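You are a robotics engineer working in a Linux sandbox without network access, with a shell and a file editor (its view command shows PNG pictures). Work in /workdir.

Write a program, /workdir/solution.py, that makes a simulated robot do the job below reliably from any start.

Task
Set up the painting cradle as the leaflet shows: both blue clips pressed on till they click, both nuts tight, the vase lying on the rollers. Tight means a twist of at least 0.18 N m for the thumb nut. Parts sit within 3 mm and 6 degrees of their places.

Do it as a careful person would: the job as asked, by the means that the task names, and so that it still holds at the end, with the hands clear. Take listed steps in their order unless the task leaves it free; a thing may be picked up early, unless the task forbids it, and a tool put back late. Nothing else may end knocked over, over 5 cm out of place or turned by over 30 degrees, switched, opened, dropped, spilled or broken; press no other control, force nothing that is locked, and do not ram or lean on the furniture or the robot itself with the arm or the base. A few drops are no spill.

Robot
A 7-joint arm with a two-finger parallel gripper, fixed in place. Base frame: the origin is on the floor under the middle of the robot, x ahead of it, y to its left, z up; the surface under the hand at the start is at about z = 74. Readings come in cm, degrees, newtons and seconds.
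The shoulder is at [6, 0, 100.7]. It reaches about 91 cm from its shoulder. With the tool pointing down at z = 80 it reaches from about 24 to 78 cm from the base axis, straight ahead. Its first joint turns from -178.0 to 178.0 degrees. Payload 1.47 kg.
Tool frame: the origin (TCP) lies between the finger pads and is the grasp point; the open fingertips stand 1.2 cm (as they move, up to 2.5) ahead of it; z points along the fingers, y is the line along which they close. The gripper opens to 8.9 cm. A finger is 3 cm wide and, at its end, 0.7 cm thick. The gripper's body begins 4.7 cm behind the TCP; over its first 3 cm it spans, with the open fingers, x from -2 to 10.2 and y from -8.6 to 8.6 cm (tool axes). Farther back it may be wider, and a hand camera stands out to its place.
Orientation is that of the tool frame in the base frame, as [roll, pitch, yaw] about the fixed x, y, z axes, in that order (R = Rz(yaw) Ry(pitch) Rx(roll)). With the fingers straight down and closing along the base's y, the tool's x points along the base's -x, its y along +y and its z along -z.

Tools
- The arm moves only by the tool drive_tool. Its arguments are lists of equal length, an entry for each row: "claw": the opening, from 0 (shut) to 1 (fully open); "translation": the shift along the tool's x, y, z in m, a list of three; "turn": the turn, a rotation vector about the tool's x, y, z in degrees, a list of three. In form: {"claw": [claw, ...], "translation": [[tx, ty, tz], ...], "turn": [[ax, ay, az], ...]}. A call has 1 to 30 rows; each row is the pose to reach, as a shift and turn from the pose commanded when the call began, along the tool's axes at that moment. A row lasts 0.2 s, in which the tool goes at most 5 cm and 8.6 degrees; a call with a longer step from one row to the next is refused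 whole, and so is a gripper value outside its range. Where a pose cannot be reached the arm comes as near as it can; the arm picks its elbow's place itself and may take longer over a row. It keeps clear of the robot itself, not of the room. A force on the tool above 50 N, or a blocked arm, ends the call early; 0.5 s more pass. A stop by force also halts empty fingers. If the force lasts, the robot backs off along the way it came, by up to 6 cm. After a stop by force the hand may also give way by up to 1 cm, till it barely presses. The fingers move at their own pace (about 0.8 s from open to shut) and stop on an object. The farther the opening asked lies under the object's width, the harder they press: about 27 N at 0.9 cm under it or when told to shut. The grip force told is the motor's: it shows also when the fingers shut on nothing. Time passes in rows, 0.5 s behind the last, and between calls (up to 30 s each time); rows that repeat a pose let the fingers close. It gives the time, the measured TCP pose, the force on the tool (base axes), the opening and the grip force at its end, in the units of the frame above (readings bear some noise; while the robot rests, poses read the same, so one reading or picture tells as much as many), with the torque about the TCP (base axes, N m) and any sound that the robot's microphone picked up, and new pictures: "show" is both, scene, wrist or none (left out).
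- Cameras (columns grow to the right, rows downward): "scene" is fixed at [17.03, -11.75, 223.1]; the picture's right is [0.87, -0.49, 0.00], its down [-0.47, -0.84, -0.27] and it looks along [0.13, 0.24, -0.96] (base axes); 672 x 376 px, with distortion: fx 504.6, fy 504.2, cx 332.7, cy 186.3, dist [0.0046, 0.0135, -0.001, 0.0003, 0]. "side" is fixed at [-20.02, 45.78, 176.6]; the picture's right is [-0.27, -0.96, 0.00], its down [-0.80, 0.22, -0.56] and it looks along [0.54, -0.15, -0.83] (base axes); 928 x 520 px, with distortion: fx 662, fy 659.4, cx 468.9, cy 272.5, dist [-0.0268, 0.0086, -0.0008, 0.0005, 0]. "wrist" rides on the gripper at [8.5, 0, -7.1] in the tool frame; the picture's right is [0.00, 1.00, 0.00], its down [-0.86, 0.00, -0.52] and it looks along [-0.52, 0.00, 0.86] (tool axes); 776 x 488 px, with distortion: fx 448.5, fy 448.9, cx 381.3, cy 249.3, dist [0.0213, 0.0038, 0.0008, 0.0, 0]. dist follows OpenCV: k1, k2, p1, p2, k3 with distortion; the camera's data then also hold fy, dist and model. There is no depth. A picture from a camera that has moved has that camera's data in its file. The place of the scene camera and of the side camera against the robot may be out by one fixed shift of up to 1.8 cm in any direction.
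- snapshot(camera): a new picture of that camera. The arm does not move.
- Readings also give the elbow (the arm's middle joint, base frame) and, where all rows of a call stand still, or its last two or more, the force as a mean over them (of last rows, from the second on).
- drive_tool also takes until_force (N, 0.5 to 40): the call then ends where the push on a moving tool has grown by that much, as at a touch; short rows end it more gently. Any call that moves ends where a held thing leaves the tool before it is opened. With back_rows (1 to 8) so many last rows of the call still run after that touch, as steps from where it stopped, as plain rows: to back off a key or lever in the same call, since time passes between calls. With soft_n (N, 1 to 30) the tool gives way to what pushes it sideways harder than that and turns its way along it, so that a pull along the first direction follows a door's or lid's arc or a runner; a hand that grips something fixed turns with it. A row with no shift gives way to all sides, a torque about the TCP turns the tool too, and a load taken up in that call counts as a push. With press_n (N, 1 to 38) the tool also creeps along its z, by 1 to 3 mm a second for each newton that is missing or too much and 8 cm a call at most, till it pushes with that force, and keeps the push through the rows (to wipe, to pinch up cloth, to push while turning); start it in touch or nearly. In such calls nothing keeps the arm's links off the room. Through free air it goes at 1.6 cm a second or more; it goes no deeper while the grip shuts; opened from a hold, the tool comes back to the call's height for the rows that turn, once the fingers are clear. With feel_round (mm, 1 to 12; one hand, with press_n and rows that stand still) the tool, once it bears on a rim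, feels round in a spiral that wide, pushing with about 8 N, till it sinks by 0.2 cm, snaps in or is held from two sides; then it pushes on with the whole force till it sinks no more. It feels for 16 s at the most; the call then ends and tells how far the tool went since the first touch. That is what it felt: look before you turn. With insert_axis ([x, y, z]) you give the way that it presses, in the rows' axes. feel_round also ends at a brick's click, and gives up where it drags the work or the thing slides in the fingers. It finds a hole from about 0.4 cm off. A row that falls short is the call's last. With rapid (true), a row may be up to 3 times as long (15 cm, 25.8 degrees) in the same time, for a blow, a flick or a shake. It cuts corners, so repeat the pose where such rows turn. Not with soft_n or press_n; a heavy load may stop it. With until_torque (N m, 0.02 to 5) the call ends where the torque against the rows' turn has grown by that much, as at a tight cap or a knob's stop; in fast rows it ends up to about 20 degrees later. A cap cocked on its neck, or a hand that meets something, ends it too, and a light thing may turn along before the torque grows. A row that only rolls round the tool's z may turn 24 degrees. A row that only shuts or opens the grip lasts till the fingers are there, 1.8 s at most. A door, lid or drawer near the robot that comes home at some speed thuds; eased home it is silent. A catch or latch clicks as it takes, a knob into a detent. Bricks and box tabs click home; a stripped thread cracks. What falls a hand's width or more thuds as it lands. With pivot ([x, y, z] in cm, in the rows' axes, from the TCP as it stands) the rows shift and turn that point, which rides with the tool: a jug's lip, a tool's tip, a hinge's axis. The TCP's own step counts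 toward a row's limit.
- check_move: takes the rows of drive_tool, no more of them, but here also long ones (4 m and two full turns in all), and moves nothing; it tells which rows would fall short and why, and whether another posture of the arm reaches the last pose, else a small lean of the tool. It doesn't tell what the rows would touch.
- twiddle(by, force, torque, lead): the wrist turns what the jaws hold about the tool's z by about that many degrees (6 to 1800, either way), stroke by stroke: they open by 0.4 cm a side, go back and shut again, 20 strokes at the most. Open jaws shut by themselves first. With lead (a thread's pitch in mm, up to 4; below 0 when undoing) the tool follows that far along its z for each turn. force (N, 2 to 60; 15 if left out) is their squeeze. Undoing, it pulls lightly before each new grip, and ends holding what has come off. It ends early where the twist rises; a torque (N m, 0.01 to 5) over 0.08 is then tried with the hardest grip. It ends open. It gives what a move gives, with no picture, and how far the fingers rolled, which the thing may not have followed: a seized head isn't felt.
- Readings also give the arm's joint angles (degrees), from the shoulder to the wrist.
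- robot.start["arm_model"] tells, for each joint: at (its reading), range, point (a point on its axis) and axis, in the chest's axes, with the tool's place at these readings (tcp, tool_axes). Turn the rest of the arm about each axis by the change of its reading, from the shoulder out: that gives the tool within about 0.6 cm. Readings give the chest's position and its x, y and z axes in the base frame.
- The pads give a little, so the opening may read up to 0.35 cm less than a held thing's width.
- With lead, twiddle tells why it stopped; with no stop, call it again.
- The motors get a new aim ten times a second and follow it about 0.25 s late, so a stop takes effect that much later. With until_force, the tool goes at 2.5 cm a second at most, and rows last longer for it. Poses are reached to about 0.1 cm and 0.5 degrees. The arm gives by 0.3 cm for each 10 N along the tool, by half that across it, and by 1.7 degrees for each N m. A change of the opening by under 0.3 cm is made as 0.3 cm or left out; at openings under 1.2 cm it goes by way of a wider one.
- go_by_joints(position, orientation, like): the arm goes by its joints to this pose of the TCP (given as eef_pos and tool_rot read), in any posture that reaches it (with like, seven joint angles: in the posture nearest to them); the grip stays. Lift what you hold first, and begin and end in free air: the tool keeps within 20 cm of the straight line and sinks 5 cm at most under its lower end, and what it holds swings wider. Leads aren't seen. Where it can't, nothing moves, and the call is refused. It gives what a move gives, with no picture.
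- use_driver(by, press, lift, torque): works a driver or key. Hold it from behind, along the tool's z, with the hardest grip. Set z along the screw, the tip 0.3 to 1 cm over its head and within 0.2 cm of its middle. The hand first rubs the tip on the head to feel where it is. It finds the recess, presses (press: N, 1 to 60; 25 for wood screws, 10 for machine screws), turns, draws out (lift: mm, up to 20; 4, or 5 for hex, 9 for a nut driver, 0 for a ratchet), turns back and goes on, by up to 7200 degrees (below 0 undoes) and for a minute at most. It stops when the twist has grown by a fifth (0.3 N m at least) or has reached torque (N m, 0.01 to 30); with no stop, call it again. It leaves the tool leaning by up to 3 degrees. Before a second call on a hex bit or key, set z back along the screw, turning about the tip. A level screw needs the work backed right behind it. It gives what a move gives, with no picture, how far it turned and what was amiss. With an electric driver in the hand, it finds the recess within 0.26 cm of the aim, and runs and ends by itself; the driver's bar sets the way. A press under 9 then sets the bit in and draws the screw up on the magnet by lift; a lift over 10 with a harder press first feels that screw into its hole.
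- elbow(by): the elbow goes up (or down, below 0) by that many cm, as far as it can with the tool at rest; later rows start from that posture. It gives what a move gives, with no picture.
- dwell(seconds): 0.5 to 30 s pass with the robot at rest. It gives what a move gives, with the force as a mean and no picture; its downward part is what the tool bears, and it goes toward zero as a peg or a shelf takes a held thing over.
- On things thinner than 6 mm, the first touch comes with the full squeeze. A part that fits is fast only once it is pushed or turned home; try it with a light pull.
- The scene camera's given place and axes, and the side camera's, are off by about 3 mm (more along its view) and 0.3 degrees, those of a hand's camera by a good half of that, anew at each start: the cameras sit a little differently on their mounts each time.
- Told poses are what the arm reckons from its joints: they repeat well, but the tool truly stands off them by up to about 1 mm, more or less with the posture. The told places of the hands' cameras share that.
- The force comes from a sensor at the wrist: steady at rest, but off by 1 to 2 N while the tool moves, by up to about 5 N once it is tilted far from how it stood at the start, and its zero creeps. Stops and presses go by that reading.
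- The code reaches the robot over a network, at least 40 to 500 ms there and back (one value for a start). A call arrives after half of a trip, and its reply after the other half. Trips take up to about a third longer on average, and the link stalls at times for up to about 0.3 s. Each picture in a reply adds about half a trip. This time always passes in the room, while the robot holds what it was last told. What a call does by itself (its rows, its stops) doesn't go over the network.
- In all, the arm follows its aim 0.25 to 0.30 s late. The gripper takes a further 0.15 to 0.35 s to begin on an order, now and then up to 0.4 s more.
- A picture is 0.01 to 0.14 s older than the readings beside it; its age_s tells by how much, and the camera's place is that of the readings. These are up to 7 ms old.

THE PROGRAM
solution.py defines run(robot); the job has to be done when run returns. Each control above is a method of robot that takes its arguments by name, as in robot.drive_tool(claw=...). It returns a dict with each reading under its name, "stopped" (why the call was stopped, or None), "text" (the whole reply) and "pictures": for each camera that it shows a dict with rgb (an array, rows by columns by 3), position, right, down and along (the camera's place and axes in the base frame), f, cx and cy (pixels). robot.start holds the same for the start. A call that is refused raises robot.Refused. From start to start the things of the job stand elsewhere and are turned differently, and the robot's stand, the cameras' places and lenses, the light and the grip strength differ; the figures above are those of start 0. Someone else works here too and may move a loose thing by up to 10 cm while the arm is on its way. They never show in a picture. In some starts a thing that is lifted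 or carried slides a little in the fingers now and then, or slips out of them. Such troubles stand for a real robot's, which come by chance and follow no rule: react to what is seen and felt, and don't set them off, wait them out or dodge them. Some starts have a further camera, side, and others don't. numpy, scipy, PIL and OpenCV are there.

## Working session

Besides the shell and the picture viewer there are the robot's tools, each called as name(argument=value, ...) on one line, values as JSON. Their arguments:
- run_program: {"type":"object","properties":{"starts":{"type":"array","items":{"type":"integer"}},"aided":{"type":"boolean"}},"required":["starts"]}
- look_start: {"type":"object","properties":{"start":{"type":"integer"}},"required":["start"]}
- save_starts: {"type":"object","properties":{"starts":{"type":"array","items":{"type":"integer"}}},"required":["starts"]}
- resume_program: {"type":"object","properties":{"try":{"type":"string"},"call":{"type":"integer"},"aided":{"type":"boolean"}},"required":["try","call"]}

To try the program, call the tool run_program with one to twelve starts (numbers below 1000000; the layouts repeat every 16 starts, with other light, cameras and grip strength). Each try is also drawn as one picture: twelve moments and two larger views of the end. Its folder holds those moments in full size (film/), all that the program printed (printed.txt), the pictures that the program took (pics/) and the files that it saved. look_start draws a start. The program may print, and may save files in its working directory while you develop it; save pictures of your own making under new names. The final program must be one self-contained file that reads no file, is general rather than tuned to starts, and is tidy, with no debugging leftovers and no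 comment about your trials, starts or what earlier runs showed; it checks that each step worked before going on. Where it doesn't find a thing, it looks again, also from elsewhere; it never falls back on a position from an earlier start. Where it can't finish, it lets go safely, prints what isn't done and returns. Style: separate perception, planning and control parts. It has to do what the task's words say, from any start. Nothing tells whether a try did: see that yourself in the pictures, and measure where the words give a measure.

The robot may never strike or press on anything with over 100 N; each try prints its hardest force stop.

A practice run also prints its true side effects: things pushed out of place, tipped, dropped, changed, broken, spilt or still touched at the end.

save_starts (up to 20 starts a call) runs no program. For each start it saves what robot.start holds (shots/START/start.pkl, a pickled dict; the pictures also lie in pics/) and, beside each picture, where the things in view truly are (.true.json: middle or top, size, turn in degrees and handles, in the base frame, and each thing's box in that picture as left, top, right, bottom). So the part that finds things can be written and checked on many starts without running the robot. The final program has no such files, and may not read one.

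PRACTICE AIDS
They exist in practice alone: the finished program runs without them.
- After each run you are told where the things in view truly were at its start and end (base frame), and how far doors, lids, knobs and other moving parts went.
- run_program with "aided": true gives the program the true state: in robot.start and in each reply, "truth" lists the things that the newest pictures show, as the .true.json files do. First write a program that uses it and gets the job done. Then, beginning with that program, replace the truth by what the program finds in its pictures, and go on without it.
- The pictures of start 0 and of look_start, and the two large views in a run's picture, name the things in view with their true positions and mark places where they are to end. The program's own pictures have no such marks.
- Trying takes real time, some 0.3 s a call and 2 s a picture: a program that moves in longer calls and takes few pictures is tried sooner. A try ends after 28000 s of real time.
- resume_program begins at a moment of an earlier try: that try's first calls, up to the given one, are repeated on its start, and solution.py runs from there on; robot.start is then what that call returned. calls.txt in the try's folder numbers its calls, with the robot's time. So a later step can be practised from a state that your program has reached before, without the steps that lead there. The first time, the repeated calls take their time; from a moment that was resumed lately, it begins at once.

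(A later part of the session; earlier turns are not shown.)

```bash
cd /workdir; sed -n 250,480p src/50_planning.py; cat src/60_control.py
```

```text
        shift = frame(yaw=angle)[:3, 0] * length
        moved = [Part(thing.kind, shifted(thing.pose, *shift)) for thing in group]
        skin = np.vstack([apply(thing.pose, thing.kind.skin) for thing in moved])
        after = world.changed(group, moved)
        if (others.distance(skin).min() > 0.5 and world.table.holds(skin, 1.0).all()
                and all(plan_transfer(thing, world.base.pose @ step.place, after, step) for thing in after.of(CHEEK))):
            empty = world.changed(gone=[thing for thing in group if thing is not cheek])
            transfer = plan_transfer(cheek, world.base.pose @ step.place, world, step)
            if np.isfinite(arm_strain(shifted(transfer.source @ transfer.grasp, *shift), empty)):
                return replace(transfer, goal=shifted(transfer.source, *shift), step=None, release=transfer.opening,
                               towed=[thing for thing in group if thing is not cheek])
    return None


@dataclass
class Shove:
    """A level push with the shut fingers."""
    part: Part
    start: np.ndarray       # of the tool
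    shift: np.ndarray


def plan_shove(part, world):
    """Pushes a part that cannot be gripped where it lies into the open and into easy reach."""
    others, skin = world.changed(gone=[part]), apply(part.pose, part.kind.skin)
    things, obstacles, choices = others.solids() + BOARD.at(world.base.pose), others.obstacles(), []
    for length, angle in itertools.product((3.0, 6.0, 10.0), range(0, 360, 15)):
        shift = frame(yaw=angle)[:3, 0] * length
        rooms = things.distance(skin + np.linspace(0, 1, 8)[:, None, None] * shift).min(axis=1)
        radius = norm((part.middle + shift - SHOULDER)[:2])
        if rooms.min() > min(rooms[0], 0) - 0.2 and world.table.holds(part.middle + shift, 6):
            choices.append((0.15 * length - min(rooms[-1], 5) + 0.4 * excess(abs(radius - 46), 14), shift))
    balls, here = hand_balls(0), polar(frame(*part.middle) @ HAND_DOWN)
    tools = np.array([from_polar(*here[:3], 0, tilt, roll) for tilt in (0, 20, 40) for roll in range(-135, 136, 15)])
    tools[:, :2, 3] -= fingertip(0) * tools[:, :2, 2]
    lowest = (apply(tools, balls[:, :3])[..., 2] - balls[:, 3]).min(axis=1)
    tools[:, 2, 3] += max(skin[:, 2].min() + 0.35, part.middle[2] - 0.6) - lowest
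    for _, shift in sorted(choices, key=lambda choice: choice[0]):
        starts = tools.copy()
        while (close := hand_room(starts, 0, part.solids) < 0.4).any():
            starts[close, :3, 3] -= 0.4 * unit(shift)
        way = np.array([shifted(starts, *offset) for offset in (*np.linspace(0, shift, 5), 2 * UP, 5 * UP)])
        costs = arm_strain(way, world).max(axis=0) + np.abs(starts[:, :3, 0] @ unit(shift)) + 0.02 * lean(starts)
        costs[(hand_room(way, 0, obstacles).min(axis=0) < 0) | (hand_room(way[-2:], 0, part.solids).min(axis=0) < 0)] = np.inf
        if np.isfinite(costs.min()):
            return Shove(part, starts[costs.argmin()], shift + 0.6 * unit(shift))
    return None


def plan_step(step, world):
    """The next move towards a step: of its part to its place, or one that prepares for that; or None."""
    board = BOARD.at(world.base.pose)
    strays = [thing for thing in world.things
              if thing.kind.holds and board.distance(thing.middle * [1, 1, 0] + world.base.pose[2, 3] * UP) < 0.5]
    for stray in strays:
        if stray.kind is not step.kind and (transfer := plan_removal(stray, world)):
            return transfer
    goal = world.base.pose @ step.place
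    parts = [stray for stray in strays if stray.kind is step.kind] or world.of(step.kind)
    direct = [transfer for part in parts if (transfer := plan_transfer(part, goal, world, step))]
    if direct:
        best = min(direct, key=lambda transfer: transfer.cost)
        stuck = step.kind is CHEEK and len(direct) < len(parts)
        return stuck and plan_tow(best.part, step, world) or best
    for part in parts:
        if transfer := plan_regrasp(part, step, world):
            return transfer
    for part, other in itertools.product(parts, world.things):
        if other.kind.holds and other is not part and min(gap(other.pose, part.pose), gap(other.pose, goal)) < 22:
            cleared = world.changed(gone=[other])
            if plan_transfer(part, goal, cleared, step) or plan_regrasp(part, step, cleared):
                if transfer := plan_removal(other, world, [part.pose, goal]):
                    return transfer
    for part in parts + strays:
        if (part in strays or not plan_transfer(part, part.pose, world) or part.tilt_from(AS_LAID_OUT) > 10) and (
                shove := plan_shove(part, world)):
            return shove
    return None


def polar(pose):
    """A tool pose as bearing, radius, height, its lean (two numbers) and its roll."""
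    arm = pose[:3, 3] - SHOULDER
    local = inv(frame(yaw=heading(arm)) @ HAND_DOWN) @ pose
    tilt = unit(np.cross(UP, local[:3, 2])) * lean(pose)
    roll = heading((inv(nudge([0, 0, 0, *tilt])) @ local)[:3, 0])
    return np.array([heading(arm), norm(arm[:2]), pose[2, 3], tilt[0], tilt[1], roll])


def from_polar(bearing, radius, z, tilt_x=0.0, tilt_y=0.0, roll=0.0):
    place = frame(*SHOULDER[:2], z, bearing) @ frame(radius)
    return place @ HAND_DOWN @ nudge([0, 0, 0, tilt_x, tilt_y, 0]) @ frame(yaw=roll)


def sweep(start, end, step=3.0):
    """Poses between two polar ones, each a row apart."""
    change = end - start
    length = norm([np.radians(change[0]) * max(start[1], end[1]), change[1], change[2]])
    turn = abs(change[0] - change[5]) + norm(change[3:5]) + 0.3 * abs(change[5])
    count = int(np.ceil(max(length / step, turn / 7.5, 1e-6)))
    return [from_polar(*(start + change * k / count)) for k in range(1, count + 1)]


def course(start, end, step=3.0):
    """A sweep on which a wrist that has to bend the other way does so in the arm's plane and without rolling."""
    stops = [np.array(start), np.array(end)]
    order = int(posture(from_polar(*start))[3]) - int(posture(from_polar(*end))[3])
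    if order:
        bent, plain = stops[::order]
        stops[1:1] = [np.r_[(bent + share * (plain - bent))[:3], 0, keep * bent[4], bent[5]]
                      for share, keep in ((0.1, 1), (0.5, 0))][::order]
    return [pose for a, b in itertools.pairwise(stops) for pose in sweep(a, b, step)]


class Passage:
    """What the tool, with its load, has to keep clear of between two poses.

    load is the held part in the tool's frame, and roll tells roughly how far the wrist is wound up.
    """

    def __init__(self, start, end, opening, world, load, roll):
        self.ends, self.opening, self.world = np.array([start, end]), opening, world
        self.first, self.last = polar(start), polar(end)
        self.first[5] = roll + wrap(self.first[5] - roll)
        self.solids = world.obstacles()
        self.skin = apply(load.pose, load.kind.skin) if load else np.zeros((1, 3))
        self.spare = np.minimum(self.room(self.ends) - 0.3, [[0.1], [1.6 if load else 0.1]])

    def room(self, poses):
        """The room that the hand has at each pose, and that of the load."""
        return np.array([hand_room(poses, self.opening, self.solids),
                         self.solids.distance(apply(poses, self.skin)).min(axis=-1)])

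    def lack(self, poses):
        """How much more room each pose should have; less is asked for near the ends."""
        away = norm(poses[:, None, :2, 3] - self.ends[:, :2, 3], axis=2)
        wanted = np.minimum((self.spare[:, None] + 0.15 * away).min(axis=2), [[1.8], [HOVER]])
        return (wanted - self.room(poses)).max(axis=0)


def high_route(passage):
    """Up, across and down. From a cramped start, the way up may be one that the arm seems not to reach."""
    first, last, world, ends = passage.first, passage.last, passage.world, passage.ends

    @lru_cache(maxsize=None)
    def leg(a, b, doubtful=False):
        poses = np.array(course(a, b))
        reached = np.isfinite(arm_strain(poses, world))
        return list(poses) if (reached[-1] if doubtful else reached.all()) and (passage.lack(poses) <= 0).all() else None

    def over(end, height, radius, leaning, doubtful):
        """The via above one end, with the leg between the two."""
        for aside in (0, 3, -3, 7, -7):
            via = (end[0] + aside, np.clip(end[1], 30, radius), max(end[2], height), *end[3:5] * leaning, end[5])
            if way := leg(tuple(end), via, doubtful) if end is first else leg(via, tuple(end)):
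                return via, way
        return None

    lowest = min(apply(ends, np.r_[passage.skin, [[0, 0, 2.5]]])[..., 2].min(axis=1) - ends[:, 2, 3])
    floor = world.table.z - lowest + TRAVEL_HEIGHT
    cramped = not np.isfinite(arm_strain(ends[0], world))
    choices = itertools.product(floor + np.arange(0, 44, 3), (99, 66, 58, 50, 42), (1, 0.5, 0), {cramped, True})
    for choice in sorted(choices, key=lambda c: c[0] - 0.25 * min(c[1], 70) - 3 * c[2] + 100 * c[3]):
        if (up := over(first, *choice)) and (down := over(last, *choice)) and (across := leg(up[0], down[0])):
            return up[1] + up[1][-1:] + across + across[-1:] + down[1]
    raise Trouble("no free way for the arm")


def low_route(passage):
    """A way for a load that stays just above what it passes, over bare table where it can; or None."""
    world, (start, end) = passage.world, passage.ends
    line = np.array([start] + course(passage.first, passage.last, CARRY_STEP))
    share = np.linspace(0, 1, len(line))[:, None]
    aside = np.cross(UP, end[:3, 3] - start[:3, 3]) * np.sin(np.pi * share)
    best, least = None, np.inf
    for bulge in (0, 0.12, -0.12, 0.25, -0.25, 0.4, -0.4):
        poses = line.copy()
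        poses[:, :3, 3] += bulge * aside
        poses[1:-1, 2, 3] += world.table.z + CLEAR_LIFT - apply(poses[1:-1], passage.skin)[..., 2].min(axis=1)
        tight = np.arange(len(poses))
        while len(tight := tight[(passage.lack(poses[tight]) > 0) & (poses[tight, 2, 3] < world.table.z + 45)]):
            poses[tight, 2, 3] += 0.7
        apart = excess(np.abs(share - share.T) * (len(poses) - 1), 1)
        poses[:, 2, 3] = (poses[:, 2, 3] - CARRY_STEP * apart).max(axis=1)
        load = apply(poses, passage.skin)
        ground = load.mean(axis=1) * [1, 1, 0] + UP * (world.table.z + 0.5)
        risk = load[..., 2].min(axis=1) - world.table.z + 20 * ~world.table.holds(ground, 6)
        risk += 3 * excess(3, BOARD.at(world.base.pose).distance(ground))
        cost = (risk[1:] + 2) @ (norm(np.diff(poses[:, :3, 3], axis=0), axis=1) + 0.1)
        if cost < least and np.isfinite(arm_strain(poses, world)).all() and (passage.lack(poses) <= 0).all():
            best, least = poses, cost
    if best is None:
        return None
    return [pose for a, b in itertools.pairwise([start, *best, end]) for pose in straight(a, b, 2.4, 8.0)]


def plan_route(start, end, opening, world, load=None, roll=0.0):
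    """A load goes low, so that it has not far to fall, if all else on the table is accounted for."""
    passage = Passage(start, end, opening, world, load, roll)
    return load and len(world.missing()) <= 1 and low_route(passage) or high_route(passage)


def plan_look(world, mount, target, distance, roll=0.0, slant=0.0, side=0.0):
    """A free tool pose whose camera sees the target from a distance.

    It comes as near as it can to the wanted roll of the hand, the slant of the view, and
    the side that the camera looks from, counted from the robot's side.
    """
    bearing, poses, costs = heading(target - SHOULDER), [], []
    for far, turn, tip, around in itertools.product((1, 1.25, 1.5), (0, 30, -30, 60, -60), (0, 15, -15, 30, 45),
                                                    (0, 40, -40, 80, -80)):
        aim = frame(*target, bearing + side + around) @ frame(pitch=-slant - tip) @ frame(yaw=-side - around)
        poses.append(aim @ frame(z=far * distance, yaw=-90 - roll - turn, roll=180) @ inv(mount))
        costs.append(4 * (far - 1) + 0.015 * abs(turn) + 0.03 * abs(tip) + 0.005 * abs(around))
    poses = np.array(poses)
    costs += arm_strain(poses, world) + np.where(hand_room(poses, FULL_OPENING, world.obstacles()) > 3, 0, np.inf)
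    if not np.isfinite(costs.min()):
        raise Trouble("no place to look from")
    return poses[costs.argmin()]


def plan_press(clip, world):
    """The tool's pose at which the tips of the shut fingers touch the middle of a clip's top."""
    top = shifted(equivalents(CLIP, clip.pose), z=CLIP.corners[:, 2].max() + fingertip(0)) @ HAND_DOWN
    return top[np.argmin(arm_strain(top, world))]


# ======================================================================
# Control: the arm and its camera
# ======================================================================

SQUEEZE, FIRM_SQUEEZE = 0.4, 0.9    # with the lighter one, a part that slips is not flung away


class Slipped(Trouble):
    """The held part has left the fingers."""


class Arm:
    """Moves the tool through poses in the base frame and keeps the newest readings."""

    def __init__(self, robot):
        self.robot, self.opening = robot, FULL_OPENING
        self.grip = None        # the width of what the fingers hold
        self.load = None        # the part that they took, in the tool's frame
        self.snaps = 0          # how many have been heard
        self.read(robot.start)

    def call(self, control, **arguments):
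        try:
            reply = getattr(self.robot, control)(**arguments)
        except self.robot.Refused as refusal:
            raise Trouble(f"the robot refused: {refusal}") from refusal
        self.snaps += any(line.startswith("heard") and "snap" in line for line in reply["text"].splitlines())
        return reply

    def read(self, reply, aim=None):
        """Takes in a reply. Rows count from the commanded pose, which the readings scatter about."""
        roll, pitch, yaw = reply["tool_rot"]
        self.pose = frame(*reply["eef_pos"], yaw, pitch, roll)
        self.width, self.grip_force, self.stopped = reply["gripper_width"], reply["gripper_force"], reply["stopped"]
        self.joints, self.elbow = reply["joint angles"], np.array(reply["elbow"])
        on_aim = aim is not None and not self.stopped and self.is_at(aim, 0.2)
        self.aim = aim @ nudge(0.3 * difference(aim, self.pose)) if on_aim else self.pose

    def is_at(self, pose, tolerance):
        miss = difference(self.pose, pose)
        return norm(miss[:3]) < tolerance and norm(miss[3:]) < 4 * tolerance

    def has(self, width):
        """Whether the fingers press on something about this wide."""
        return self.grip_force > 5 and abs(self.width - width) < 0.5

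    def drive(self, poses, **options):
        rows = np.array([difference(self.aim, pose) for pose in poses])
        reply = self.call("drive_tool", claw=[float(np.clip(self.opening / FULL_OPENING, 0, 1))] * len(rows),
                          translation=(rows[:, :3] / 100).tolist(), turn=rows[:, 3:].tolist(), **options)
        self.read(reply, None if "press_n" in options else poses[-1])
        if self.grip and (not self.has(self.grip) or "left the tool" in (self.stopped or "")):
            self.grip = None
            raise Slipped("the part has left the fingers")

    def follow(self, poses):
        """Goes through free air. If something stops it, it goes back a little the way it came."""
        way = [self.aim, *poses]
        for chunk in np.array_split(np.array(poses + poses[-1:]), len(poses) // 26 + 1):
            self.drive(chunk)
            if not self.stopped and not self.is_at(chunk[-1], 0.25):
                self.drive(straight(self.aim, chunk[-1])[:30])
            if self.stopped or not self.is_at(chunk[-1], 1.0):
                reason = self.stopped or "out of reach"
                here = np.argmin([norm(difference(self.pose, pose)) for pose in way])
                self.drive(straight(self.aim, way[max(here - 3, 0)], 2.0)[:30])
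                raise Trouble(f"the arm did not get there ({reason})")

    def move(self, pose, step=3.0):
        self.follow(straight(self.aim, pose, step))

    def go(self, pose, world):
        """Goes to a pose by a way that keeps clear of all that is known, and keeps the elbow up."""
        opening = self.grip or max(self.width, self.opening)
        self.follow(plan_route(self.aim, pose, opening, world, self.load, self.joints[6]))
        self.raise_elbow()

    def raise_elbow(self):
        if self.elbow[2] < posture(self.pose)[2][2] - 4:
            self.read(self.call("elbow", by=30), self.aim)

    def probe(self, pose, force, step=0.3):
        """Goes towards a pose till it meets a force; tells whether it did."""
        step = max(step, norm(pose[:3, 3] - self.aim[:3, 3]) / 28)
        self.drive(straight(self.aim, pose, step), until_force=force)
        return bool(self.stopped)

    def feel_in(self, force, width):
        """Presses straight down and feels round, width millimetres wide, for the way in."""
        self.drive([self.aim] * 3, press_n=force, feel_round=width, insert_axis=(-UP @ self.aim[:3, :3]).tolist())

    def open(self, opening):
        self.opening, self.grip, self.load = min(opening, FULL_OPENING), None, None
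        self.drive([self.aim])

    def close_on(self, width):
        self.open(width - SQUEEZE)
        if not self.has(width):
            raise Trouble("the fingers did not close on the part")
        self.grip = width

    def twiddle(self, by, **options):
        """Turns what is between the fingers; tells how far they rolled."""
        reply = self.call("twiddle", by=by, **options)
        self.read(reply)
        self.opening, self.grip, self.load = self.width, None, None
        return abs(reply["fingers rolled"])


class Camera:
    """The hand's camera, with what has been learnt of its light and its mount."""

    def __init__(self, arm):
        self.arm, self.light, self.error = arm, Light(), np.zeros(6)
        self.mount = inv(arm.pose) @ View(arm.robot.start["pictures"]["wrist"], self.light).told

    def looks_down_on(self, point):
        """From low down, tops glare and a fit is too uncertain."""
        return unit((self.arm.pose @ self.mount)[:3, 3] - point)[2] > 0.45

    def picture(self):
        return self.arm.call("snapshot", camera="wrist")["pictures"]["wrist"]

    def view(self, picture=None):
        blind = finger_solids(round(self.arm.width, 1)).grown(0.15).at(self.arm.pose)
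        return View(picture or self.picture(), self.light, self.error, blind)
```

```bash
cd /workdir; cat src/65_scout.py src/70_job.py
```

```text
# ======================================================================
# The job: looking about
# ======================================================================

OVERVIEW = (38.0, 125.0, 0.0, 45.0, 0.0)
TABLE_SPOTS = [(-42, -10), (-42, 12), (-20, 12), (-20, -12), (0, -12), (20, -12), (20, 12), (42, 12), (42, -10)]


class Missing(Exception):
    """A thing cannot be found, however the camera looks for it."""


class Scout:
    """Takes the camera about and keeps the world up to date."""

    def __init__(self, arm, camera):
        self.arm, self.camera, self.world = arm, camera, None

    def look(self, wishes):
        """Views from as many of the wanted places as the arm gets to; see plan_look."""
        views = []
        for wish in wishes:
            try:
                self.arm.opening = FULL_OPENING
                self.arm.go(plan_look(self.world, self.camera.mount, **wish), self.world)
                views.append(self.camera.view())
            except Trouble as trouble:
                print(f"a view is left out: {trouble}")
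        if len(views) < 2:
            raise Trouble("the camera does not get to see enough")
        return views

    def look_round(self, target, distance=28, slant=35):
        return self.look(dict(target=target, distance=distance, roll=roll, slant=slant * (roll != 0), side=180 - roll)
                         for roll in (115, 42, 0, -42, -115))

    def scan(self, distance, **wishes):
        return self.look(dict(target=apply(self.world.table.pose, [x, y, 0]), distance=distance, **wishes)
                         for x, y in TABLE_SPOTS)

    def overview(self):
        """Finds the table and the leaflet from high above, near the robot."""
        arm, camera = self.arm, self.camera
        arm.move(shifted(arm.pose, z=max(118 - arm.pose[2, 3], 0.1)))
        start = polar(arm.aim)
        start[5] = arm.joints[6] + wrap(start[5] - arm.joints[6])
        arm.follow(sweep(start, np.r_[start[0], OVERVIEW]))
        arm.raise_elbow()
        picture = camera.picture()
        camera.light = measure_light(picture)
        views = [camera.view(picture)]
        for aside in (0, -30, 30, 0):
            middle = find_table(views, TABLE_HEIGHT).pose[:3, 3]
            arm.follow(sweep(polar(arm.aim), np.r_[heading(middle - SHOULDER) + aside, OVERVIEW]))
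            views.append(camera.view())
        self.world = World(find_table(views, TABLE_HEIGHT))
        self.world.things += find(LEAFLET, 1, views, self.world)
        return views

    def find_base(self, views):
        """Finds the base, measures it from close by and learns the camera's error from that."""
        world = self.world
        for attempt in range(3):
            found = find(BASE, 1, views, replace(world, base=None, done=[]))
            if found:
                world.base, = found
                close = self.look_round(apply(world.base.pose, [0, 0, BASE_TOP]), 30, 25)
                blockers = world.solids(without=[world.base])
                self.camera.error, world.base = calibrate(world.base, close, blockers)
                if refit(world.base, close, blockers, 0.2).score > GOOD_SCORE:
                    return close
            views = self.scan(50, slant=15 * attempt)
        raise Missing("the cradle's base is nowhere to be seen")

    def survey(self):
        views = self.overview()
        close, world = self.find_base(views), self.world
        for view in views:
            view.pose = view.told @ nudge(self.camera.error)
        views += self.scan(44)
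        world.table = find_table(views, world.base.pose[2, 3])
        world.things = [refit(leaflet, views + close, NOTHING) for leaflet in world.things]
        take_stock(world, views)
        if world.missing():
            take_stock(world, views + self.scan(36, slant=25))

    def look_for(self, kind, spot, last=None):
        """Looks round a spot for a part in any pose, and sees how the things near it stand now."""
        world, spot = self.world, np.r_[spot[:2], self.world.table.z + 1.5]
        views = self.look_round(spot)
        review(world, views)
        take_stock(world, views, (CHEEK_TRAY, ROLLER_TRAY))
        return find_fallen(kind, views, world, spot, last), views

    def sightings(self, kind, last):
        """Looks for a part where it was last, then wherever its colour shows, then from other sides."""
        world = self.world
        if last:
            part, views = self.look_for(kind, last.middle, last)
            yield part
            for spot in itertools.islice(colour_spots(kind, views, world), 2):
                yield self.look_for(kind, spot)[0]
        for wishes in (dict(slant=20), dict(slant=30, roll=90, side=90)):
            views = self.scan(36, **wishes)
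            for spot in itertools.islice(colour_spots(kind, views, world), 3):
                yield self.look_for(kind, spot)[0]
            yield from find(kind, 1, views, world)

    def search(self, kind, last=None):
        """Finds a missing part. A weak sighting, or one that has misled before, counts only if none is better."""
        best, most = None, -np.inf
        for part in filter(None, self.sightings(kind, last)):
            doubts = sum(norm(pose[:3, 3] - part.middle) < 3 for pose in self.world.failed)
            if (merit := certainty(part) + 0.2 * part.confirmed - 0.15 * doubts) > most:
                best, most = part, merit
            if most > 0.07:
                break
        if not best:
            raise Missing(f"the {kind.name} is nowhere to be seen")
        self.world.things.append(best)

    def account_for(self, kind):
        """Finds what has gone missing, and makes sure that a part of this kind is at hand."""
        world = self.world
        if world.base.score < LEAST_SCORE:
            self.find_base(self.look_round(world.base.middle, 40, 25))
        for _ in range(4):
            if world.lost:
                if world.lost[0].kind.holds and world.lost[0].kind in world.missing():
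                    self.search(world.lost[0].kind, world.lost[0])
                world.lost.pop(0)
        if not world.of(kind):
            self.search(kind)

    def inspect(self, steps, views):
        """Sees whether the parts of these steps sit in their places. One that is seen not to is loose again."""
        world = self.world
        base = refit(world.base, views, world.screens(without=[world.base]), 0.5)
        world.base = base if base.score > GOOD_SCORE else world.base
        for step in steps:
            meant = world.fitted(step)
            seen = fit_in_place(meant, views, world.screens(without=[step]))
            if certainty(seen) > 0 and not seen.sits_as(meant):
                world.done.remove(step)
                world.things.append(replace(seen, confirmed=True))
            elif seen.score < LEAST_SCORE and seen.shown > 100:
                world.done.remove(step)
                world.lost.append(meant)

    def check(self, step):
        """After a part is let go: a glance, and a close look from all sides if that leaves a doubt.

        The rollers and the vase always get the close look, as nothing centres them lengthwise.
        """
        world, meant = self.world, self.world.fitted(step)
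        if step.kind not in (ROLLER, VASE):
            seen = refit(meant, [self.camera.view()], world.screens(without=[step]), 0.5)
            if seen.score > GOOD_SCORE and seen.miss(meant) < 0.3:
                return
        self.inspect([step], self.look_round(meant.middle))


# ======================================================================
# The job: taking, fitting and fastening
# ======================================================================

SQUARED = (0.3, 0.3, 1e-4, 1e-4, 1e-4, 1e-4)
TRIES = 16
THREAD_PITCH, THREAD_TURNS, NUT_TORQUE = 1.0, 6, 0.3


class Job:
    def __init__(self, robot):
        self.arm = Arm(robot)
        self.camera = Camera(self.arm)
        self.scout = Scout(self.arm, self.camera)
        self.steps = leaflet_steps()
        self.transfer = None    # what is being done with the part in the hand

    @property
    def world(self):
        return self.scout.world

    def approach(self, pose, via):
        """Goes to the place from where the tool is to make for a pose. If it cannot, later plans shun that pose."""
        try:
            self.arm.go(via, self.world)
        except Trouble as trouble:
            self.world.failed += [pose] * 2 * (not isinstance(trouble, Slipped))
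            raise

    # ---- taking a part

    def sight(self, part, slack, share):
        """A fresh fit of the part that is to be taken. Trouble if it shows less than a share as well as before."""
        others = self.world.screens(without=[self.transfer.part])
        seen = refit(part, [self.camera.view()], others, slack)
        shows = seen.score > max(share * part.score, 0.25)
        if self.transfer.part.confirmed and not (shows and norm(seen.middle - part.middle) > 0.5):
            return part
        if not shows:
            raise Trouble(f"the {part.kind.name} does not show where it was")
        return seen

    def take(self, transfer):
        arm, world, part, kind = self.arm, self.world, transfer.part, transfer.part.kind
        arm.opening = transfer.opening
        self.approach(transfer.source @ transfer.grasp, transfer.source @ transfer.grasp @ frame(z=-BACK_OFF))
        hover = arm.aim
        try:
            seen = self.sight(Part(kind, transfer.source, part.score), 0.6, 0.65)
            grasp = seen.pose @ transfer.grasp
            arm.move(grasp @ frame(z=-BACK_OFF + 1))
            if arm.probe(grasp, 8) and not arm.is_at(grasp, 0.35):
                raise Trouble(f"the fingers met something on the way to the {kind.name}")
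            watched = kind is not VASE and self.camera.looks_down_on(seen.middle)
            if watched and norm(self.sight(seen, 0.4, 0.55).middle - seen.middle) > 0.4:
                raise Trouble(f"the {kind.name} has moved")
            arm.close_on(transfer.width)
        except Trouble:
            world.lose(part)
            world.failed += [transfer.source @ transfer.grasp] * part.confirmed
            arm.open(transfer.opening)
            arm.move(hover, 1.5)
            raise
        world.things.remove(part)
        gripped = Part(kind, arm.pose @ inv(transfer.grasp))
        miss = seen.middle - gripped.middle
        gripped = Part(kind, shifted(gripped.pose, *miss - arm.pose[:3, 1] * (miss @ arm.pose[:3, 1])))
        if watched and not part.confirmed:
            gripped = refit(gripped, [self.camera.view()], world.screens(), 0.3, SQUARED)
        arm.load = Part(kind, inv(arm.pose) @ gripped.pose, part.score)

    def lift(self, transfer):
        arm = self.arm
        grasp = arm.aim
        if arm.probe(shifted(grasp, z=transfer.lift), 15, 0.5):
            arm.move(grasp, 1.0)
            self.world.lost.append(Part(arm.load.kind, arm.pose @ arm.load.pose))
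            self.world.failed.append(grasp)
            self.let_go(transfer.opening)
            raise Trouble(f"the {transfer.part.kind.name} is caught on something")

    # ---- putting it down

    def let_go(self, opening):
        self.arm.open(opening)
        self.arm.move(self.arm.aim @ frame(z=-BACK_OFF), 1.5)

    def tow(self, transfer):
        arm, world = self.arm, self.world
        shift = transfer.goal[:3, 3] - transfer.source[:3, 3]
        arm.probe(shifted(arm.aim, *shift), 12)
        shift = (arm.pose @ arm.load.pose - transfer.source)[:2, 3]
        world.things = world.changed(transfer.towed, [Part(thing.kind, shifted(thing.pose, *shift), thing.score)
                                                      for thing in transfer.towed + [transfer.part]]).things
        self.let_go(transfer.release)

    def shove(self, shove):
        arm, world = self.arm, self.world
        arm.open(0)
        arm.go(shifted(shove.start, z=5), world)
        world.lose(shove.part)
        if not arm.probe(shove.start, 6):
            arm.probe(shifted(shove.start, *shove.shift), 10)
            world.lost[-1] = Part(shove.part.kind, shifted(shove.part.pose, *(arm.pose - shove.start)[:2, 3]))
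            arm.move(shifted(arm.aim, *-unit(shove.shift)), 0.5)
        arm.move(shifted(arm.aim, z=6), 1.5)

    def set_down(self, transfer):
        arm = self.arm
        tool = transfer.goal @ inv(arm.load.pose)
        self.approach(tool, shifted(tool, z=CLEAR_LIFT))
        arm.probe(shifted(tool, z=-0.6), 5, 0.2)
        part = Part(arm.load.kind, transfer.goal, arm.load.score)
        rests = part.corners[:, 2].min() < self.world.table.z + 0.2
        (self.world.things if rests else self.world.lost).append(part)
        self.let_go(transfer.release)

    def sight_base(self):
        """The base as a fresh picture past the load shows it. Trouble if it has moved much."""
        arm, world = self.arm, self.world
        blockers = world.screens(without=[world.base]) + arm.load.solids.at(arm.pose).grown(0.1)
        base = refit(world.base, [self.camera.view()], blockers, 0.5)
        if base.shown < 100:
            return world.base
        if base.score < LEAST_SCORE or gap(base.pose, world.base.pose) > 0.8:
            world.base.score = 0.0
            raise Trouble("the base does not show where it was")
        return base

    def insert(self, step, seat):
        """Lowers the load into its guides; tells whether it is well inside them."""
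        arm, kind = self.arm, step.kind
        arm.move(shifted(seat, z=step.travel + HOVER))
        arm.probe(shifted(seat, z=-0.6), 4 if kind is VASE else 8)
        if arm.pose[2, 3] - seat[2, 3] > (0.8 if kind is NUT else 0.3) and kind is not VASE:
            arm.feel_in(9 if kind in (NUT, CLIP) else 18, 3)
        return arm.pose[2, 3] - seat[2, 3] < min(step.travel - 0.2, 1.0)

    def put(self, transfer):
        arm, world, step, kind = self.arm, self.world, transfer.step, transfer.part.kind
        place, snaps = inv(world.base.pose) @ transfer.goal, arm.snaps
        seat = transfer.goal @ inv(arm.load.pose)
        self.approach(seat, shifted(seat, z=step.travel + HOVER))
        for base in (world.base, self.sight_base()):
            seat = base.pose @ place @ inv(arm.load.pose)
            if self.insert(step, seat) or arm.snaps > snaps:
                break
            arm.move(shifted(seat, z=step.travel + HOVER), 1.0)
        else:
            raise Trouble(f"the {kind.name} does not go into its place")
        if kind is CLIP and arm.snaps == snaps:
            arm.opening = transfer.width - FIRM_SQUEEZE
            arm.drive([arm.aim])
            arm.probe(shifted(seat, z=-1.2), 35, 0.1)
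        fast = self.tighten() if kind is NUT else arm.snaps > snaps
        world.done.append(step)
        if kind not in (CLIP, NUT):
            self.let_go(transfer.release)
            return self.scout.check(step)
        try:
            self.let_go(transfer.release)
            if not (fast or kind is CLIP and (fast := self.press(world.fitted(step)))):
                raise Trouble(f"the {kind.name} is not fast")
        finally:
            if not fast:
                world.done.remove(step)
                world.lost.append(world.fitted(step))

    # ---- fastening

    def press(self, clip):
        """Presses on a clip with the tips of the shut fingers; tells whether it snapped."""
        arm, touch, snaps = self.arm, plan_press(clip, self.world), self.arm.snaps
        arm.open(0)
        arm.go(shifted(touch, z=3), self.world)
        arm.probe(shifted(touch, z=-0.5), 6)
        arm.probe(shifted(arm.aim, z=-1.6), 30, 0.1)
        if arm.snaps == snaps:
            arm.move(shifted(touch, z=0.6), 0.5)
            arm.feel_in(36, 2)
        arm.move(shifted(touch, z=5), 1.0)
        return arm.snaps > snaps

    def tighten(self):
        """Runs a nut down its stud; tells whether it came tight. One that binds early is undone."""
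        arm, rolled = self.arm, 0.0
        while rolled < 2 * 360 * THREAD_TURNS:
            rolled += max(arm.twiddle(1080, lead=THREAD_PITCH, torque=NUT_TORQUE), 100)
            if "twist" in (arm.stopped or ""):
                if rolled > 0.75 * 360 * THREAD_TURNS:
                    return True
                arm.twiddle(-min(rolled + 360, 1800), lead=-THREAD_PITCH)
                break
            if arm.width < 1:
                break
        return False

    # ---- the steps

    def carry_out(self, transfer):
        self.transfer = transfer
        self.take(transfer)
        if transfer.towed:
            return self.tow(transfer)
        self.lift(transfer)
        if transfer.step:
            self.put(transfer)
        else:
            self.set_down(transfer)

    def empty_hand(self):
        """After a trouble: puts down what the hand still holds, or notes where it lost it."""
        arm = self.arm
        if arm.load and arm.grip:
            self.set_down(plan_setting_down(self.transfer, arm.pose @ arm.load.pose, self.world))
        elif arm.load:
            self.world.lost.append(Part(arm.load.kind, arm.pose @ arm.load.pose))
            arm.open(self.transfer.release)
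            arm.move(shifted(arm.aim, z=5))

    def advance(self, step):
        """Does the next thing that a step needs."""
        world = self.world
        self.empty_hand()
        self.scout.account_for(step.kind)
        for part in world.of(step.kind):
            if step.kind not in (CLIP, NUT) and part.sits_as(world.fitted(step)):
                world.things.remove(part)
                return world.done.append(step)
        move = plan_step(step, world)
        if move is None:
            for part in world.of(step.kind):
                world.failed.append(frame(*part.middle))
                world.lose(part)
            raise Trouble(f"the hand does not get at the {step.kind.name}")
        return self.shove(move) if isinstance(move, Shove) else self.carry_out(move)

    def undone(self):
        return [step for step in self.steps if not self.world or step not in self.world.done]

    def assemble(self):
        tries = Counter()
        while self.undone():
            step = self.undone()[0]
            tries[step] += 1
            if tries[step] > TRIES:
                raise Trouble(f"the {step.kind.name} could not be fitted")
            try:
                self.advance(step)
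            except Trouble as trouble:
                print(f"{step.kind.name}: {trouble}")

    def withdraw(self):
        """Leaves the hand empty and well above everything."""
        for _ in range(3):
            try:
                self.empty_hand()
                bearing, radius = polar(self.arm.aim)[:2]
                return self.arm.go(from_polar(bearing, np.clip(radius, 35, 50), self.world.table.z + 34), self.world)
            except Trouble as trouble:
                print(f"withdrawing: {trouble}")


def run(robot):
    job = Job(robot)
    try:
        job.scout.survey()
        job.assemble()
    except (Trouble, Missing) as trouble:
        print(f"Stopped: {trouble}")
    if job.transfer:
        job.withdraw()
    left = [step.kind.name for step in job.undone()]
    print(f"Not done: {', '.join(left)}" if left else "The cradle is set up.")
```

```bash
cd /workdir; cat dev_log.py; cat tmp/ev.sh tmp/lg.sh tmp/t22.py tmp/t15.py tmp/ov.py; ls runs | tail -12; ls runs/027_start4
```

```text
# ---- development only ----
import pickle, time as _time, traceback
np.set_printoptions(precision=2,suppress=True,linewidth=200)
_log=open('log.txt','w',buffering=1); _print=print
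def print(*a,**k):
    _print('!!',*a,file=_log); NOTES.append(R.n)
    if a[0].startswith(('Not done','Stopped')): _print(a[0][:100])
NOTES=[]
def log(*a): _print(*a,file=_log)
TRUE={'vase':'half painted vase'}
class Logged:
    def __init__(s, robot):
        s._r=robot; s.start=robot.start; s.Refused=robot.Refused; s.n=0; s.meta=[]; s.last=robot.start; s.truth=robot.start.get('truth') or []; s.label=''; s.seen=[]
    def __getattr__(s,name):
        f=getattr(s._r,name)
        def call(**kw):
            s.n+=1
            try: r=f(**kw)
            except Exception as e:
                log(f'  #{s.n} {name} REFUSED {e}'); raise
            if 'eef_pos' in r:
                s.last=r
                keys=('time_s','eef_pos','tool_rot','contact_force','ft_torque','gripper_width','gripper_force','joint angles','elbow','chest')
                extra=' | '.join(l for l in r['text'].split('\n') if l and not l.startswith(keys+('joints allow','mean force')))
                o={k:(np.round(v,2).tolist() if not isinstance(v,str) else v) for k,v in kw.items() if k not in('claw','translation','turn','like','position','orientation')}
                log(f"  #{s.n} {name[:5]} {len(kw.get('claw',[]))} {o or ''} t{r['time_s']:.0f} p{r['eef_pos']} r{r['tool_rot']} F{r['contact_force']} w{r['gripper_width']} g{r['gripper_force']} J{[round(j) for j in r['joint angles']]} {extra}".replace(', ',','))
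            elif name!='snapshot': log(f'  #{s.n} {name}',{k:v for k,v in r.items() if k not in('pictures','truth')})
            if r.get('pictures'):
                s.truth=r.get('truth') or []
                held=J.arm.load if J else None; mine=None
                if held and s.truth:
                    est=Part(held.kind,J.arm.pose@held.pose); ts=[t for t in s.truth if t['name']==TRUE.get(held.kind.name,held.kind.name)]
                    if ts:
                        mine=min(ts,key=lambda t:norm(est.middle-t['centre'])); e=(mine['centre']-est.middle)@J.arm.pose[:3,:3]
                        log(f"    @{s.n} INHAND {held.kind.name} off{e} tilt{mine['tilt']} {'SLID' if norm(e)>.25 else ''}")
                for t in s.truth:
                    if t is not mine and not any(n==t['name'] and norm(np.subtract(c,t['centre']))<.6 for n,c in s.seen):
                        if QUIET[0] is False or sum(n==t['name'] for n,c in s.seen)>=(2 if t['name'].split()[-1] in('cheek','roller','clip','pillar','nut') else 1):
                            b=apply(inv(J.world.base.pose),t['centre']) if J and J.world and J.world.base else np.full(3,99.)
                            if abs(b[0])>15 or abs(b[1])>8.5: log(f"    @{s.n} NEWPLACE {t['name']} {t['centre']} yaw{t['yaw']} tilt{t['tilt']}")
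                        s.seen.append((t['name'],t['centre']))
                s.meta.append(dict(n=s.n,label=s.label,pos=s.last['eef_pos'],rot=s.last['tool_rot'],width=s.last['gripper_width'],truth=r.get('truth'),held=held and (held.kind.name,held.pose),
                    world=J and J.world and J.world.base and (J.world.table.pose,J.world.table.half,J.world.base.pose,[(p.kind.name,p.pose,p.score) for p in J.world.things],[J.steps.index(x) for x in J.world.done])))
                pickle.dump(s.meta,open('meta.pkl','wb'))
            return r
        return call
R=None; J=None
def versus(part):
    ts=[t for t in R.truth if t['name']==TRUE.get(part.kind.name,part.kind.name)]
    if not ts: return ''
    t=min(ts,key=lambda t:norm(part.middle-t['centre'])); yaw=wrap(2*(heading(part.pose[:3,0])-t['yaw']+90*(part.kind in(CHEEK,CLIP))))/2
    return f"err{part.middle-t['centre']} {yaw*(part.kind.axis!=2):.1f} tilt{t['tilt']}"
_refit=refit; QUIET=[True]
def refit(part,views,blockers,*a,**k):
    r=_refit(part,views,blockers,*a,**k)
    if not QUIET[0]:
        d=np.r_[r.middle-part.middle,Rotation.from_matrix(r.pose[:3,:3]@part.pose[:3,:3].T).as_rotvec(degrees=True)]
        log(f'    @{R.n} {traceback.extract_stack()[-2].name} {part.kind.name} s{r.score:.2f} n{r.shown} d{d} {versus(r)}')
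    return r
_find=find
def find(kind,*a,**k):
    q=QUIET[0]; QUIET[0]=True; r=_find(kind,*a,**k); QUIET[0]=q
    log(f'    @{R.n} find {kind.name}',[(p.middle.round(1).tolist(),round(float(p.score),2)) for p in r]); return r
def _wrap(cls,name):
    f=getattr(cls,name)
    def g(s,*a,**k):
        if name not in('empty_hand','insert'): log(f'> {name} @{R.n}',*[x.kind.name if hasattr(x,'kind') else x.name if isinstance(x,Kind) else f'{x.part.kind.name} cost{x.cost:.1f} lean{lean(x.source@x.grasp):.0f}/{lean(x.goal@x.grasp):.0f} open{x.opening:.1f}/{x.release:.1f}' if isinstance(x,Transfer) else x.round(1) if isinstance(x,np.ndarray) and x.ndim==1 else '' for x in a])
        if name=='take': QUIET[0]=False; pickle.dump((s.camera.light.cast,s.camera.light.level,s.camera.error,s.camera.mount),open('cam.pkl','wb'))
        try: r=f(s,*a,**k)
        except Trouble as e: log(f'! {name} @{R.n} {type(e).__name__}: {e}'); raise
        if name=='insert': log(f'    @{R.n} {name} SHORT {(s.arm.pose-a[-1])[:3,3]} {r}')
        if name in('press','tighten'): log(f'    @{R.n} {name} RESULT {r}')
        return r
    setattr(cls,name,g)
for _n in ('take','shove','put','set_down','tow','empty_hand','insert','tighten','press'): _wrap(Job,_n)
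for _n in ('survey','search','look_for','inspect','find_base'): _wrap(Scout,_n)
_init=Job.__init__
def _i(s,r):
    global J; _init(s,r); J=s
Job.__init__=_i
def _quiet(f,show):
    def g(*a,**k):
        q=QUIET[0]; QUIET[0]=True; t=_time.process_time(); r=f(*a,**k); QUIET[0]=q; log(f'    @{R.n} {f.__name__} {_time.process_time()-t:.0f}s',show(r,*a)); return r
    return g
def _tilt(p): return np.degrees(np.arccos(np.clip(p.pose[2,2],-1,1)))
find_fallen=_quiet(find_fallen,lambda r,*a: r and f'FOUND {r.kind.name} {r.middle} mytilt{_tilt(r):.0f} s{r.score:.2f} {"confirmed" if r.confirmed else ""} {versus(r)}')
review=_quiet(review,lambda r,w,v:[p.kind.name for p in w.lost])
_plan_step=plan_step
def plan_step(*a):
    t=_time.process_time(); r=_plan_step(*a); t=_time.process_time()-t
    if t>8: log(f'    @{R.n} plan_step took {t:.0f}s')
    return r
_run=run
def run(robot):
    global R; R=Logged(robot); t=_time.process_time()
    try: _run(R)
    except Exception: log(traceback.format_exc()); _print(traceback.format_exc().splitlines()[-1][-100:])
    _print('notes',sorted(set(NOTES))[:20]); log('cpu',_time.process_time()-t)
#!/bin/bash
# ev.sh RUNPREFIX [max lines]: notable events
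for d in /workdir/runs/$1*; do echo "== $(basename $d)"; awk 'match($0,/[#@][0-9]+/){n=substr($0,RSTART+1,RLENGTH-1)} /^!!/{sub(/^!!/,"@" n " !")} {print}' $d/log.txt | grep -E '@[0-9]+ !|SLID|heard: [^s]|REFUSED|Error|SHORT.*False|RESULT False|press RES|find_fallen|took' | grep -v "cradle is set up" | sed -e 's/.* p\[.*heard/heard/' -e 's/^ *//' -e 's/; the commanded pose.*//' -e 's/find_fallen //' -e 's/  */ /g' -e 's/\(rubber\|slotted\|rest\|keeper\|thumb\|brush\|drip\) \([a-z]\)/\2/g' -e 's/! \([a-z ]*\): the \1/! \1/' | cut -c1-${3:-110} | uniq | head -${2:-12} | paste -sd'|' ; done
#!/bin/bash
# lg.sh RUN [from-call] [lines] [width]: compact log
d=/workdir/runs/$1; [ -d $d ] || d=$(ls -d /workdir/runs/$1* | tail -1)
awk -v f="${2:-0}" 'match($0,/[#@][0-9]+/){n=substr($0,RSTART+1,RLENGTH-1)+0} n>=f' $d/log.txt | sed -e 's/the force on the tool changed by as much as was asked.*got/FORCE/' -e 's/ J\[[^]]*\]//' -e "s/'until_force'/uf/" -e 's/ drive / d/' | cut -c1-${4:-200} | head -${3:-60}
from t8 import *
import re
def state(run,n):
    meta=pickle.load(open(f'/workdir/runs/{run}/meta.pkl','rb')); w=world_at([m for m in meta if m['n']<=n][-1])
    l=[l for l in open(f'/workdir/runs/{run}/log.txt') if l.startswith(f'  #{n} ')][0]
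    g=lambda k: eval(re.search(k+r'(\[[^]]*\])',l).group(1)); p,r,J=g(' p'),g(' r'),g(' J')
    return w,frame(*p,r[2],r[1],r[0]),J,float(re.search(r' w([0-9.]+)',l).group(1))
if __name__=='__main__':
  for run,n in (('026_start13',81),('026_start4',75),('026_start0',64)):
    w,P,J,wd=state(run,n); print(run,polar(P).round(),J)
    ups=np.array([shifted(P,z=z) for z in range(0,22,3)]); s,wr,el,_=posture(ups); print(s.round(1),norm(wr-SHOULDER,axis=1).round(),arm_strain(ups,w).round(1),hand_room(ups,wd,w.obstacles()).round(1))
    for e in (from_polar(30,45,92),from_polar(-30,60,85,0,0,90)):
        try: print(len(plan_route(P,e,8.88,w,None,J[6])))
        except Trouble as t: print(t)
from dd import *
def views(run,ns):
    return get(dict(run=run,ns=ns))
if __name__=='__main__':
    ims=[]
    V,w=views('021_start2',[330,332,334,336,339]); ims+=[around(v,[35.8,-12.5,75.1],240,[],'',r=6) for v in V]
    V,w=views('021_start3',[286,288,290,292,294]); ims+=[around(v,[49,23.1,75.1],240,[],'',r=6) for v in V]
    ims+=[around(v,[46.05,45.35,77.1],240,[],'',r=6) for v in V]
    sheet(ims,cols=5)
"""ov.py RUN call... : pictures with the truth's edges drawn"""
from ld import *
def loadrun(run):
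    D=load(run); c,l,e,mount=pickle.load(open(f'/workdir/runs/{run}/cam.pkl','rb')); L=Light(c,l)
    return {m['n']:(m,mkview(m,p,L,e)) for m,p in D},mount
def true_parts(m): return [part_of(t) for t in m['truth'] or [] if t['name'] in NAMES and (t['tilt']<3)]
if __name__=='__main__':
    D,mount=loadrun(sys.argv[1]); ims=[]; ns=[int(a) for a in sys.argv[2:] if a.isdigit()]
    size=(776,488) if len(ns)<=4 else (517,325) if len(ns)<=9 else (388,244)
    for n in ns:
        m,v=D[n]; ims.append(crop(v,[] if 'raw' in sys.argv else [(p.kind,p.pose) for p in true_parts(m) if p.kind is not LEAFLET],size,text=str(n),box_=1))
    sheet(ims,cols=1552//size[0])
022_start0
022_start1
022_start13
023_start1
024_start1
025_start1
026_start0
026_start13
026_start4
027_start13
027_start4
027_start5
calls.txt
cam.pkl
film
film.png
log.txt
meta.pkl
pics
printed.txt
solution.py
```

```bash
cd /workdir; tmp/lg.sh 027_start4 325 400 170 | grep -v '^  #' | head -120
```

```text
    @325 insert SHORT [0.02 0.   0.06] True
> take @330 keeper clip cost1.5 lean0/0 open4.6/3.4
    @332 sight keeper clip s0.99 n147 d[ 0.05 -0.01 -0.    0.   -0.   -0.1 ] err[ 0.   -0.03  0.11] -0.2 tilt0
    @335 sight keeper clip s0.96 n159 d[-0.   -0.03  0.    0.   -0.    0.01] err[-0.   -0.06  0.11] -0.2 tilt0
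    @337 take keeper clip s0.90 n80 d[ 0.03 -0.01 -0.    0.   -0.    0.  ] err[0.03 0.04 0.11] 0.0 tilt0
> put @338 keeper clip cost1.5 lean0/0 open4.6/3.4
    @341 INHAND keeper clip off[ 0.01 -0.04  0.05] tilt0 
    @341 sight_base cradle base s0.92 n470 d[-0.   -0.02  0.    0.   -0.   -0.04] err[-0.01 -0.01  0.16] 0.0 tilt0
    @344 insert SHORT [ 0.07 -0.24  0.07] True
!! rest pillar: the hand does not get at the rest pillar
> search @349 rest pillar rest pillar
> look_for @349 rest pillar [ 71.4 -38.4  77. ] rest pillar
    @360 review 0s ['rest pillar', 'rest pillar']
    @360 find_fallen 5s FOUND rest pillar [ 71.43 -38.42  77.01] mytilt0 s0.88 confirmed err[ 0.03 -0.02  0.11] -0.0 tilt0
> search @360 rest pillar rest pillar
> look_for @360 rest pillar [ 71.4 -38.4  77. ] rest pillar
    @372 review 0s ['rest pillar']
    @372 find_fallen 5s FOUND rest pillar [ 71.44 -38.42  77.  ] mytilt0 s0.98 confirmed err[ 0.04 -0.02  0.1 ] -0.0 tilt0
    @372 plan_step took 9s
!! rest pillar: the hand does not get at the rest pillar
> search @372 rest pillar rest pillar
> look_for @372 rest pillar [ 71.4 -38.4  77. ] rest pillar
    @384 review 0s ['rest pillar', 'rest pillar']
    @384 find_fallen 5s FOUND rest pillar [ 71.42 -38.42  77.01] mytilt0 s0.90 confirmed err[ 0.02 -0.02  0.11] -0.0 tilt0
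> search @384 rest pillar rest pillar
> look_for @384 rest pillar [ 71.4 -38.4  77. ] rest pillar
    @397 review 0s ['rest pillar']
    @397 find_fallen 5s FOUND rest pillar [ 71.42 -38.42  77.  ] mytilt0 s0.97 confirmed err[ 0.02 -0.02  0.1 ] -0.0 tilt0
    @397 plan_step took 11s
!! rest pillar: the hand does not get at the rest pillar
> search @397 rest pillar rest pillar
> look_for @397 rest pillar [ 71.4 -38.4  77. ] rest pillar
    @409 review 0s ['rest pillar', 'rest pillar']
    @409 find_fallen 5s FOUND rest pillar [ 71.42 -38.44  77.01] mytilt0 s0.89 confirmed err[ 0.02 -0.04  0.11] -0.0 tilt0
> look_for @409 rest pillar [ 60.9 -61.   75.6]
!! a view is left out: no place to look from
    @421 review 0s ['rest pillar', 'rest pillar']
    @421 find_fallen 4s None
> look_for @421 rest pillar [ 71.1 -61.   75.6]
!! a view is left out: no place to look from
    @430 review 0s ['rest pillar', 'rest pillar']
    @430 find_fallen 4s None
> look_for @451 rest pillar [81.9 55.7 75.6]
!! a view is left out: no place to look from
!! a view is left out: no place to look from
    @460 review 0s ['rest pillar', 'rest pillar']
    @460 find_fallen 3s None
> look_for @460 rest pillar [27.  55.7 75.6]
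    @474 review 0s ['rest pillar', 'rest pillar']
    @474 find_fallen 5s None
> look_for @474 rest pillar [71.7 55.7 75.6]
!! a view is left out: no place to look from
    @486 review 0s ['rest pillar', 'rest pillar']
    @486 find_fallen 4s None
    @486 find rest pillar [([71.4, -38.4, 77.0], 0.94)]
> look_for @505 rest pillar [27.  55.7 75.6]
    @521 review 0s ['rest pillar', 'rest pillar']
    @521 find_fallen 5s None
> look_for @521 rest pillar [81.9 55.7 75.6]
!! a view is left out: no place to look from
!! a view is left out: no place to look from
    @531 review 0s ['rest pillar', 'rest pillar']
    @531 find_fallen 3s None
> look_for @531 rest pillar [52.8 55.7 75.6]
!! a view is left out: no place to look from
    @542 review 0s ['rest pillar', 'rest pillar']
    @542 find_fallen 4s None
    @542 find rest pillar [([71.4, -38.4, 77.0], 1.0)]
> search @542 rest pillar rest pillar
> look_for @542 rest pillar [ 71.4 -38.4  77. ] rest pillar
    @555 review 0s ['rest pillar']
    @555 find_fallen 5s FOUND rest pillar [ 71.42 -38.43  77.  ] mytilt0 s0.96 confirmed err[ 0.02 -0.03  0.1 ] -0.0 tilt0
> look_for @555 rest pillar [ 72.  -61.   75.6]
!! a view is left out: no place to look from
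    @566 review 0s ['rest pillar']
    @566 find_fallen 4s None
> look_for @566 rest pillar [ 60.6 -61.   75.6]
!! a view is left out: no place to look from
    @577 review 0s ['rest pillar']
    @577 find_fallen 4s None
> look_for @597 rest pillar [81.9 55.7 75.6]
!! a view is left out: no place to look from
!! a view is left out: no place to look from
    @606 review 0s ['rest pillar']
    @606 find_fallen 3s None
> look_for @606 rest pillar [27.  55.7 75.6]
    @622 review 0s ['rest pillar']
    @622 find_fallen 6s None
> look_for @622 rest pillar [71.4 55.7 75.6]
!! a view is left out: no place to look from
    @633 review 0s ['rest pillar']
    @633 find_fallen 5s None
    @633 find rest pillar [([66.1, -41.9, 77.0], 0.96)]
> take @633 rest pillar cost0.7 lean15/15 open4.8/3.6
    @637 sight rest pillar s0.98 n61 d[ 0.01 -0.05 -0.   -0.   -0.   -0.  ] err[ 0.02 -0.03  0.11] 0.0 tilt0
    @640 sight rest pillar s0.92 n75 d[ 0.   -0.01 -0.    0.   -0.    0.  ] err[ 0.02 -0.04  0.11] 0.0 tilt0
! take @643 Trouble: the fingers did not close on the part
!! rest pillar: the fingers did not close on the part
> search @643 rest pillar rest pillar
> look_for @643 rest pillar [ 66.1 -41.9  77. ] rest pillar
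!! a view is left out: the arm did not get there (out of reach)
    @658 review 0s ['rest pillar']
    @658 find_fallen 4s FOUND rest pillar [ 66.12 -41.91  77.01] mytilt0 s0.92 confirmed err[ 0.02 -0.01  0.11] 0.0 tilt0
> take @658 rest pillar cost0.7 lean15/15 open4.8/3.6
    @661 sight rest pillar s1.00 n61 d[ 0.02 -0.04 -0.   -0.   -0.   -0.  ] err[ 0.04 -0.05  0.11] 0.0 tilt0
    @664 sight rest pillar s0.94 n72 d[ 0.   -0.03  0.    0.    0.    0.  ] err[ 0.02 -0.04  0.11] 0.0 tilt0
! take @667 Trouble: the fingers did not close on the part
!! rest pillar: the fingers did not close on the part
> search @667 rest pillar rest pillar
> look_for @667 rest pillar [ 66.1 -41.9  77. ] rest pillar
!! a view is left out: the arm did not get there (out of reach)
    @682 review 0s ['rest pillar']
    @682 find_fallen 4s FOUND rest pillar [ 66.13 -41.92  77.01] mytilt0 s0.91 confirmed err[ 0.03 -0.02  0.11] 0.0 tilt0
> take @682 rest pillar cost0.8 lean15/15 open4.8/3.6
! take @685 Trouble: the arm did not get there (out of reach)
!! rest pillar: the arm did not get there (out of reach)
> take @685 rest pillar cost0.8 lean15/15 open4.8/3.6
    @688 sight rest pillar s0.98 n62 d[ 0.   -0.02 -0.   -0.   -0.    0.  ] err[ 0.03 -0.04  0.11] 0.0 tilt0
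    @691 sight rest pillar s0.87 n80 d[-0.01 -0.04 -0.    0.   -0.   -0.  ] err[ 0.01 -0.06  0.11] 0.0 tilt0
! take @694 Trouble: the fingers did not close on the part
```

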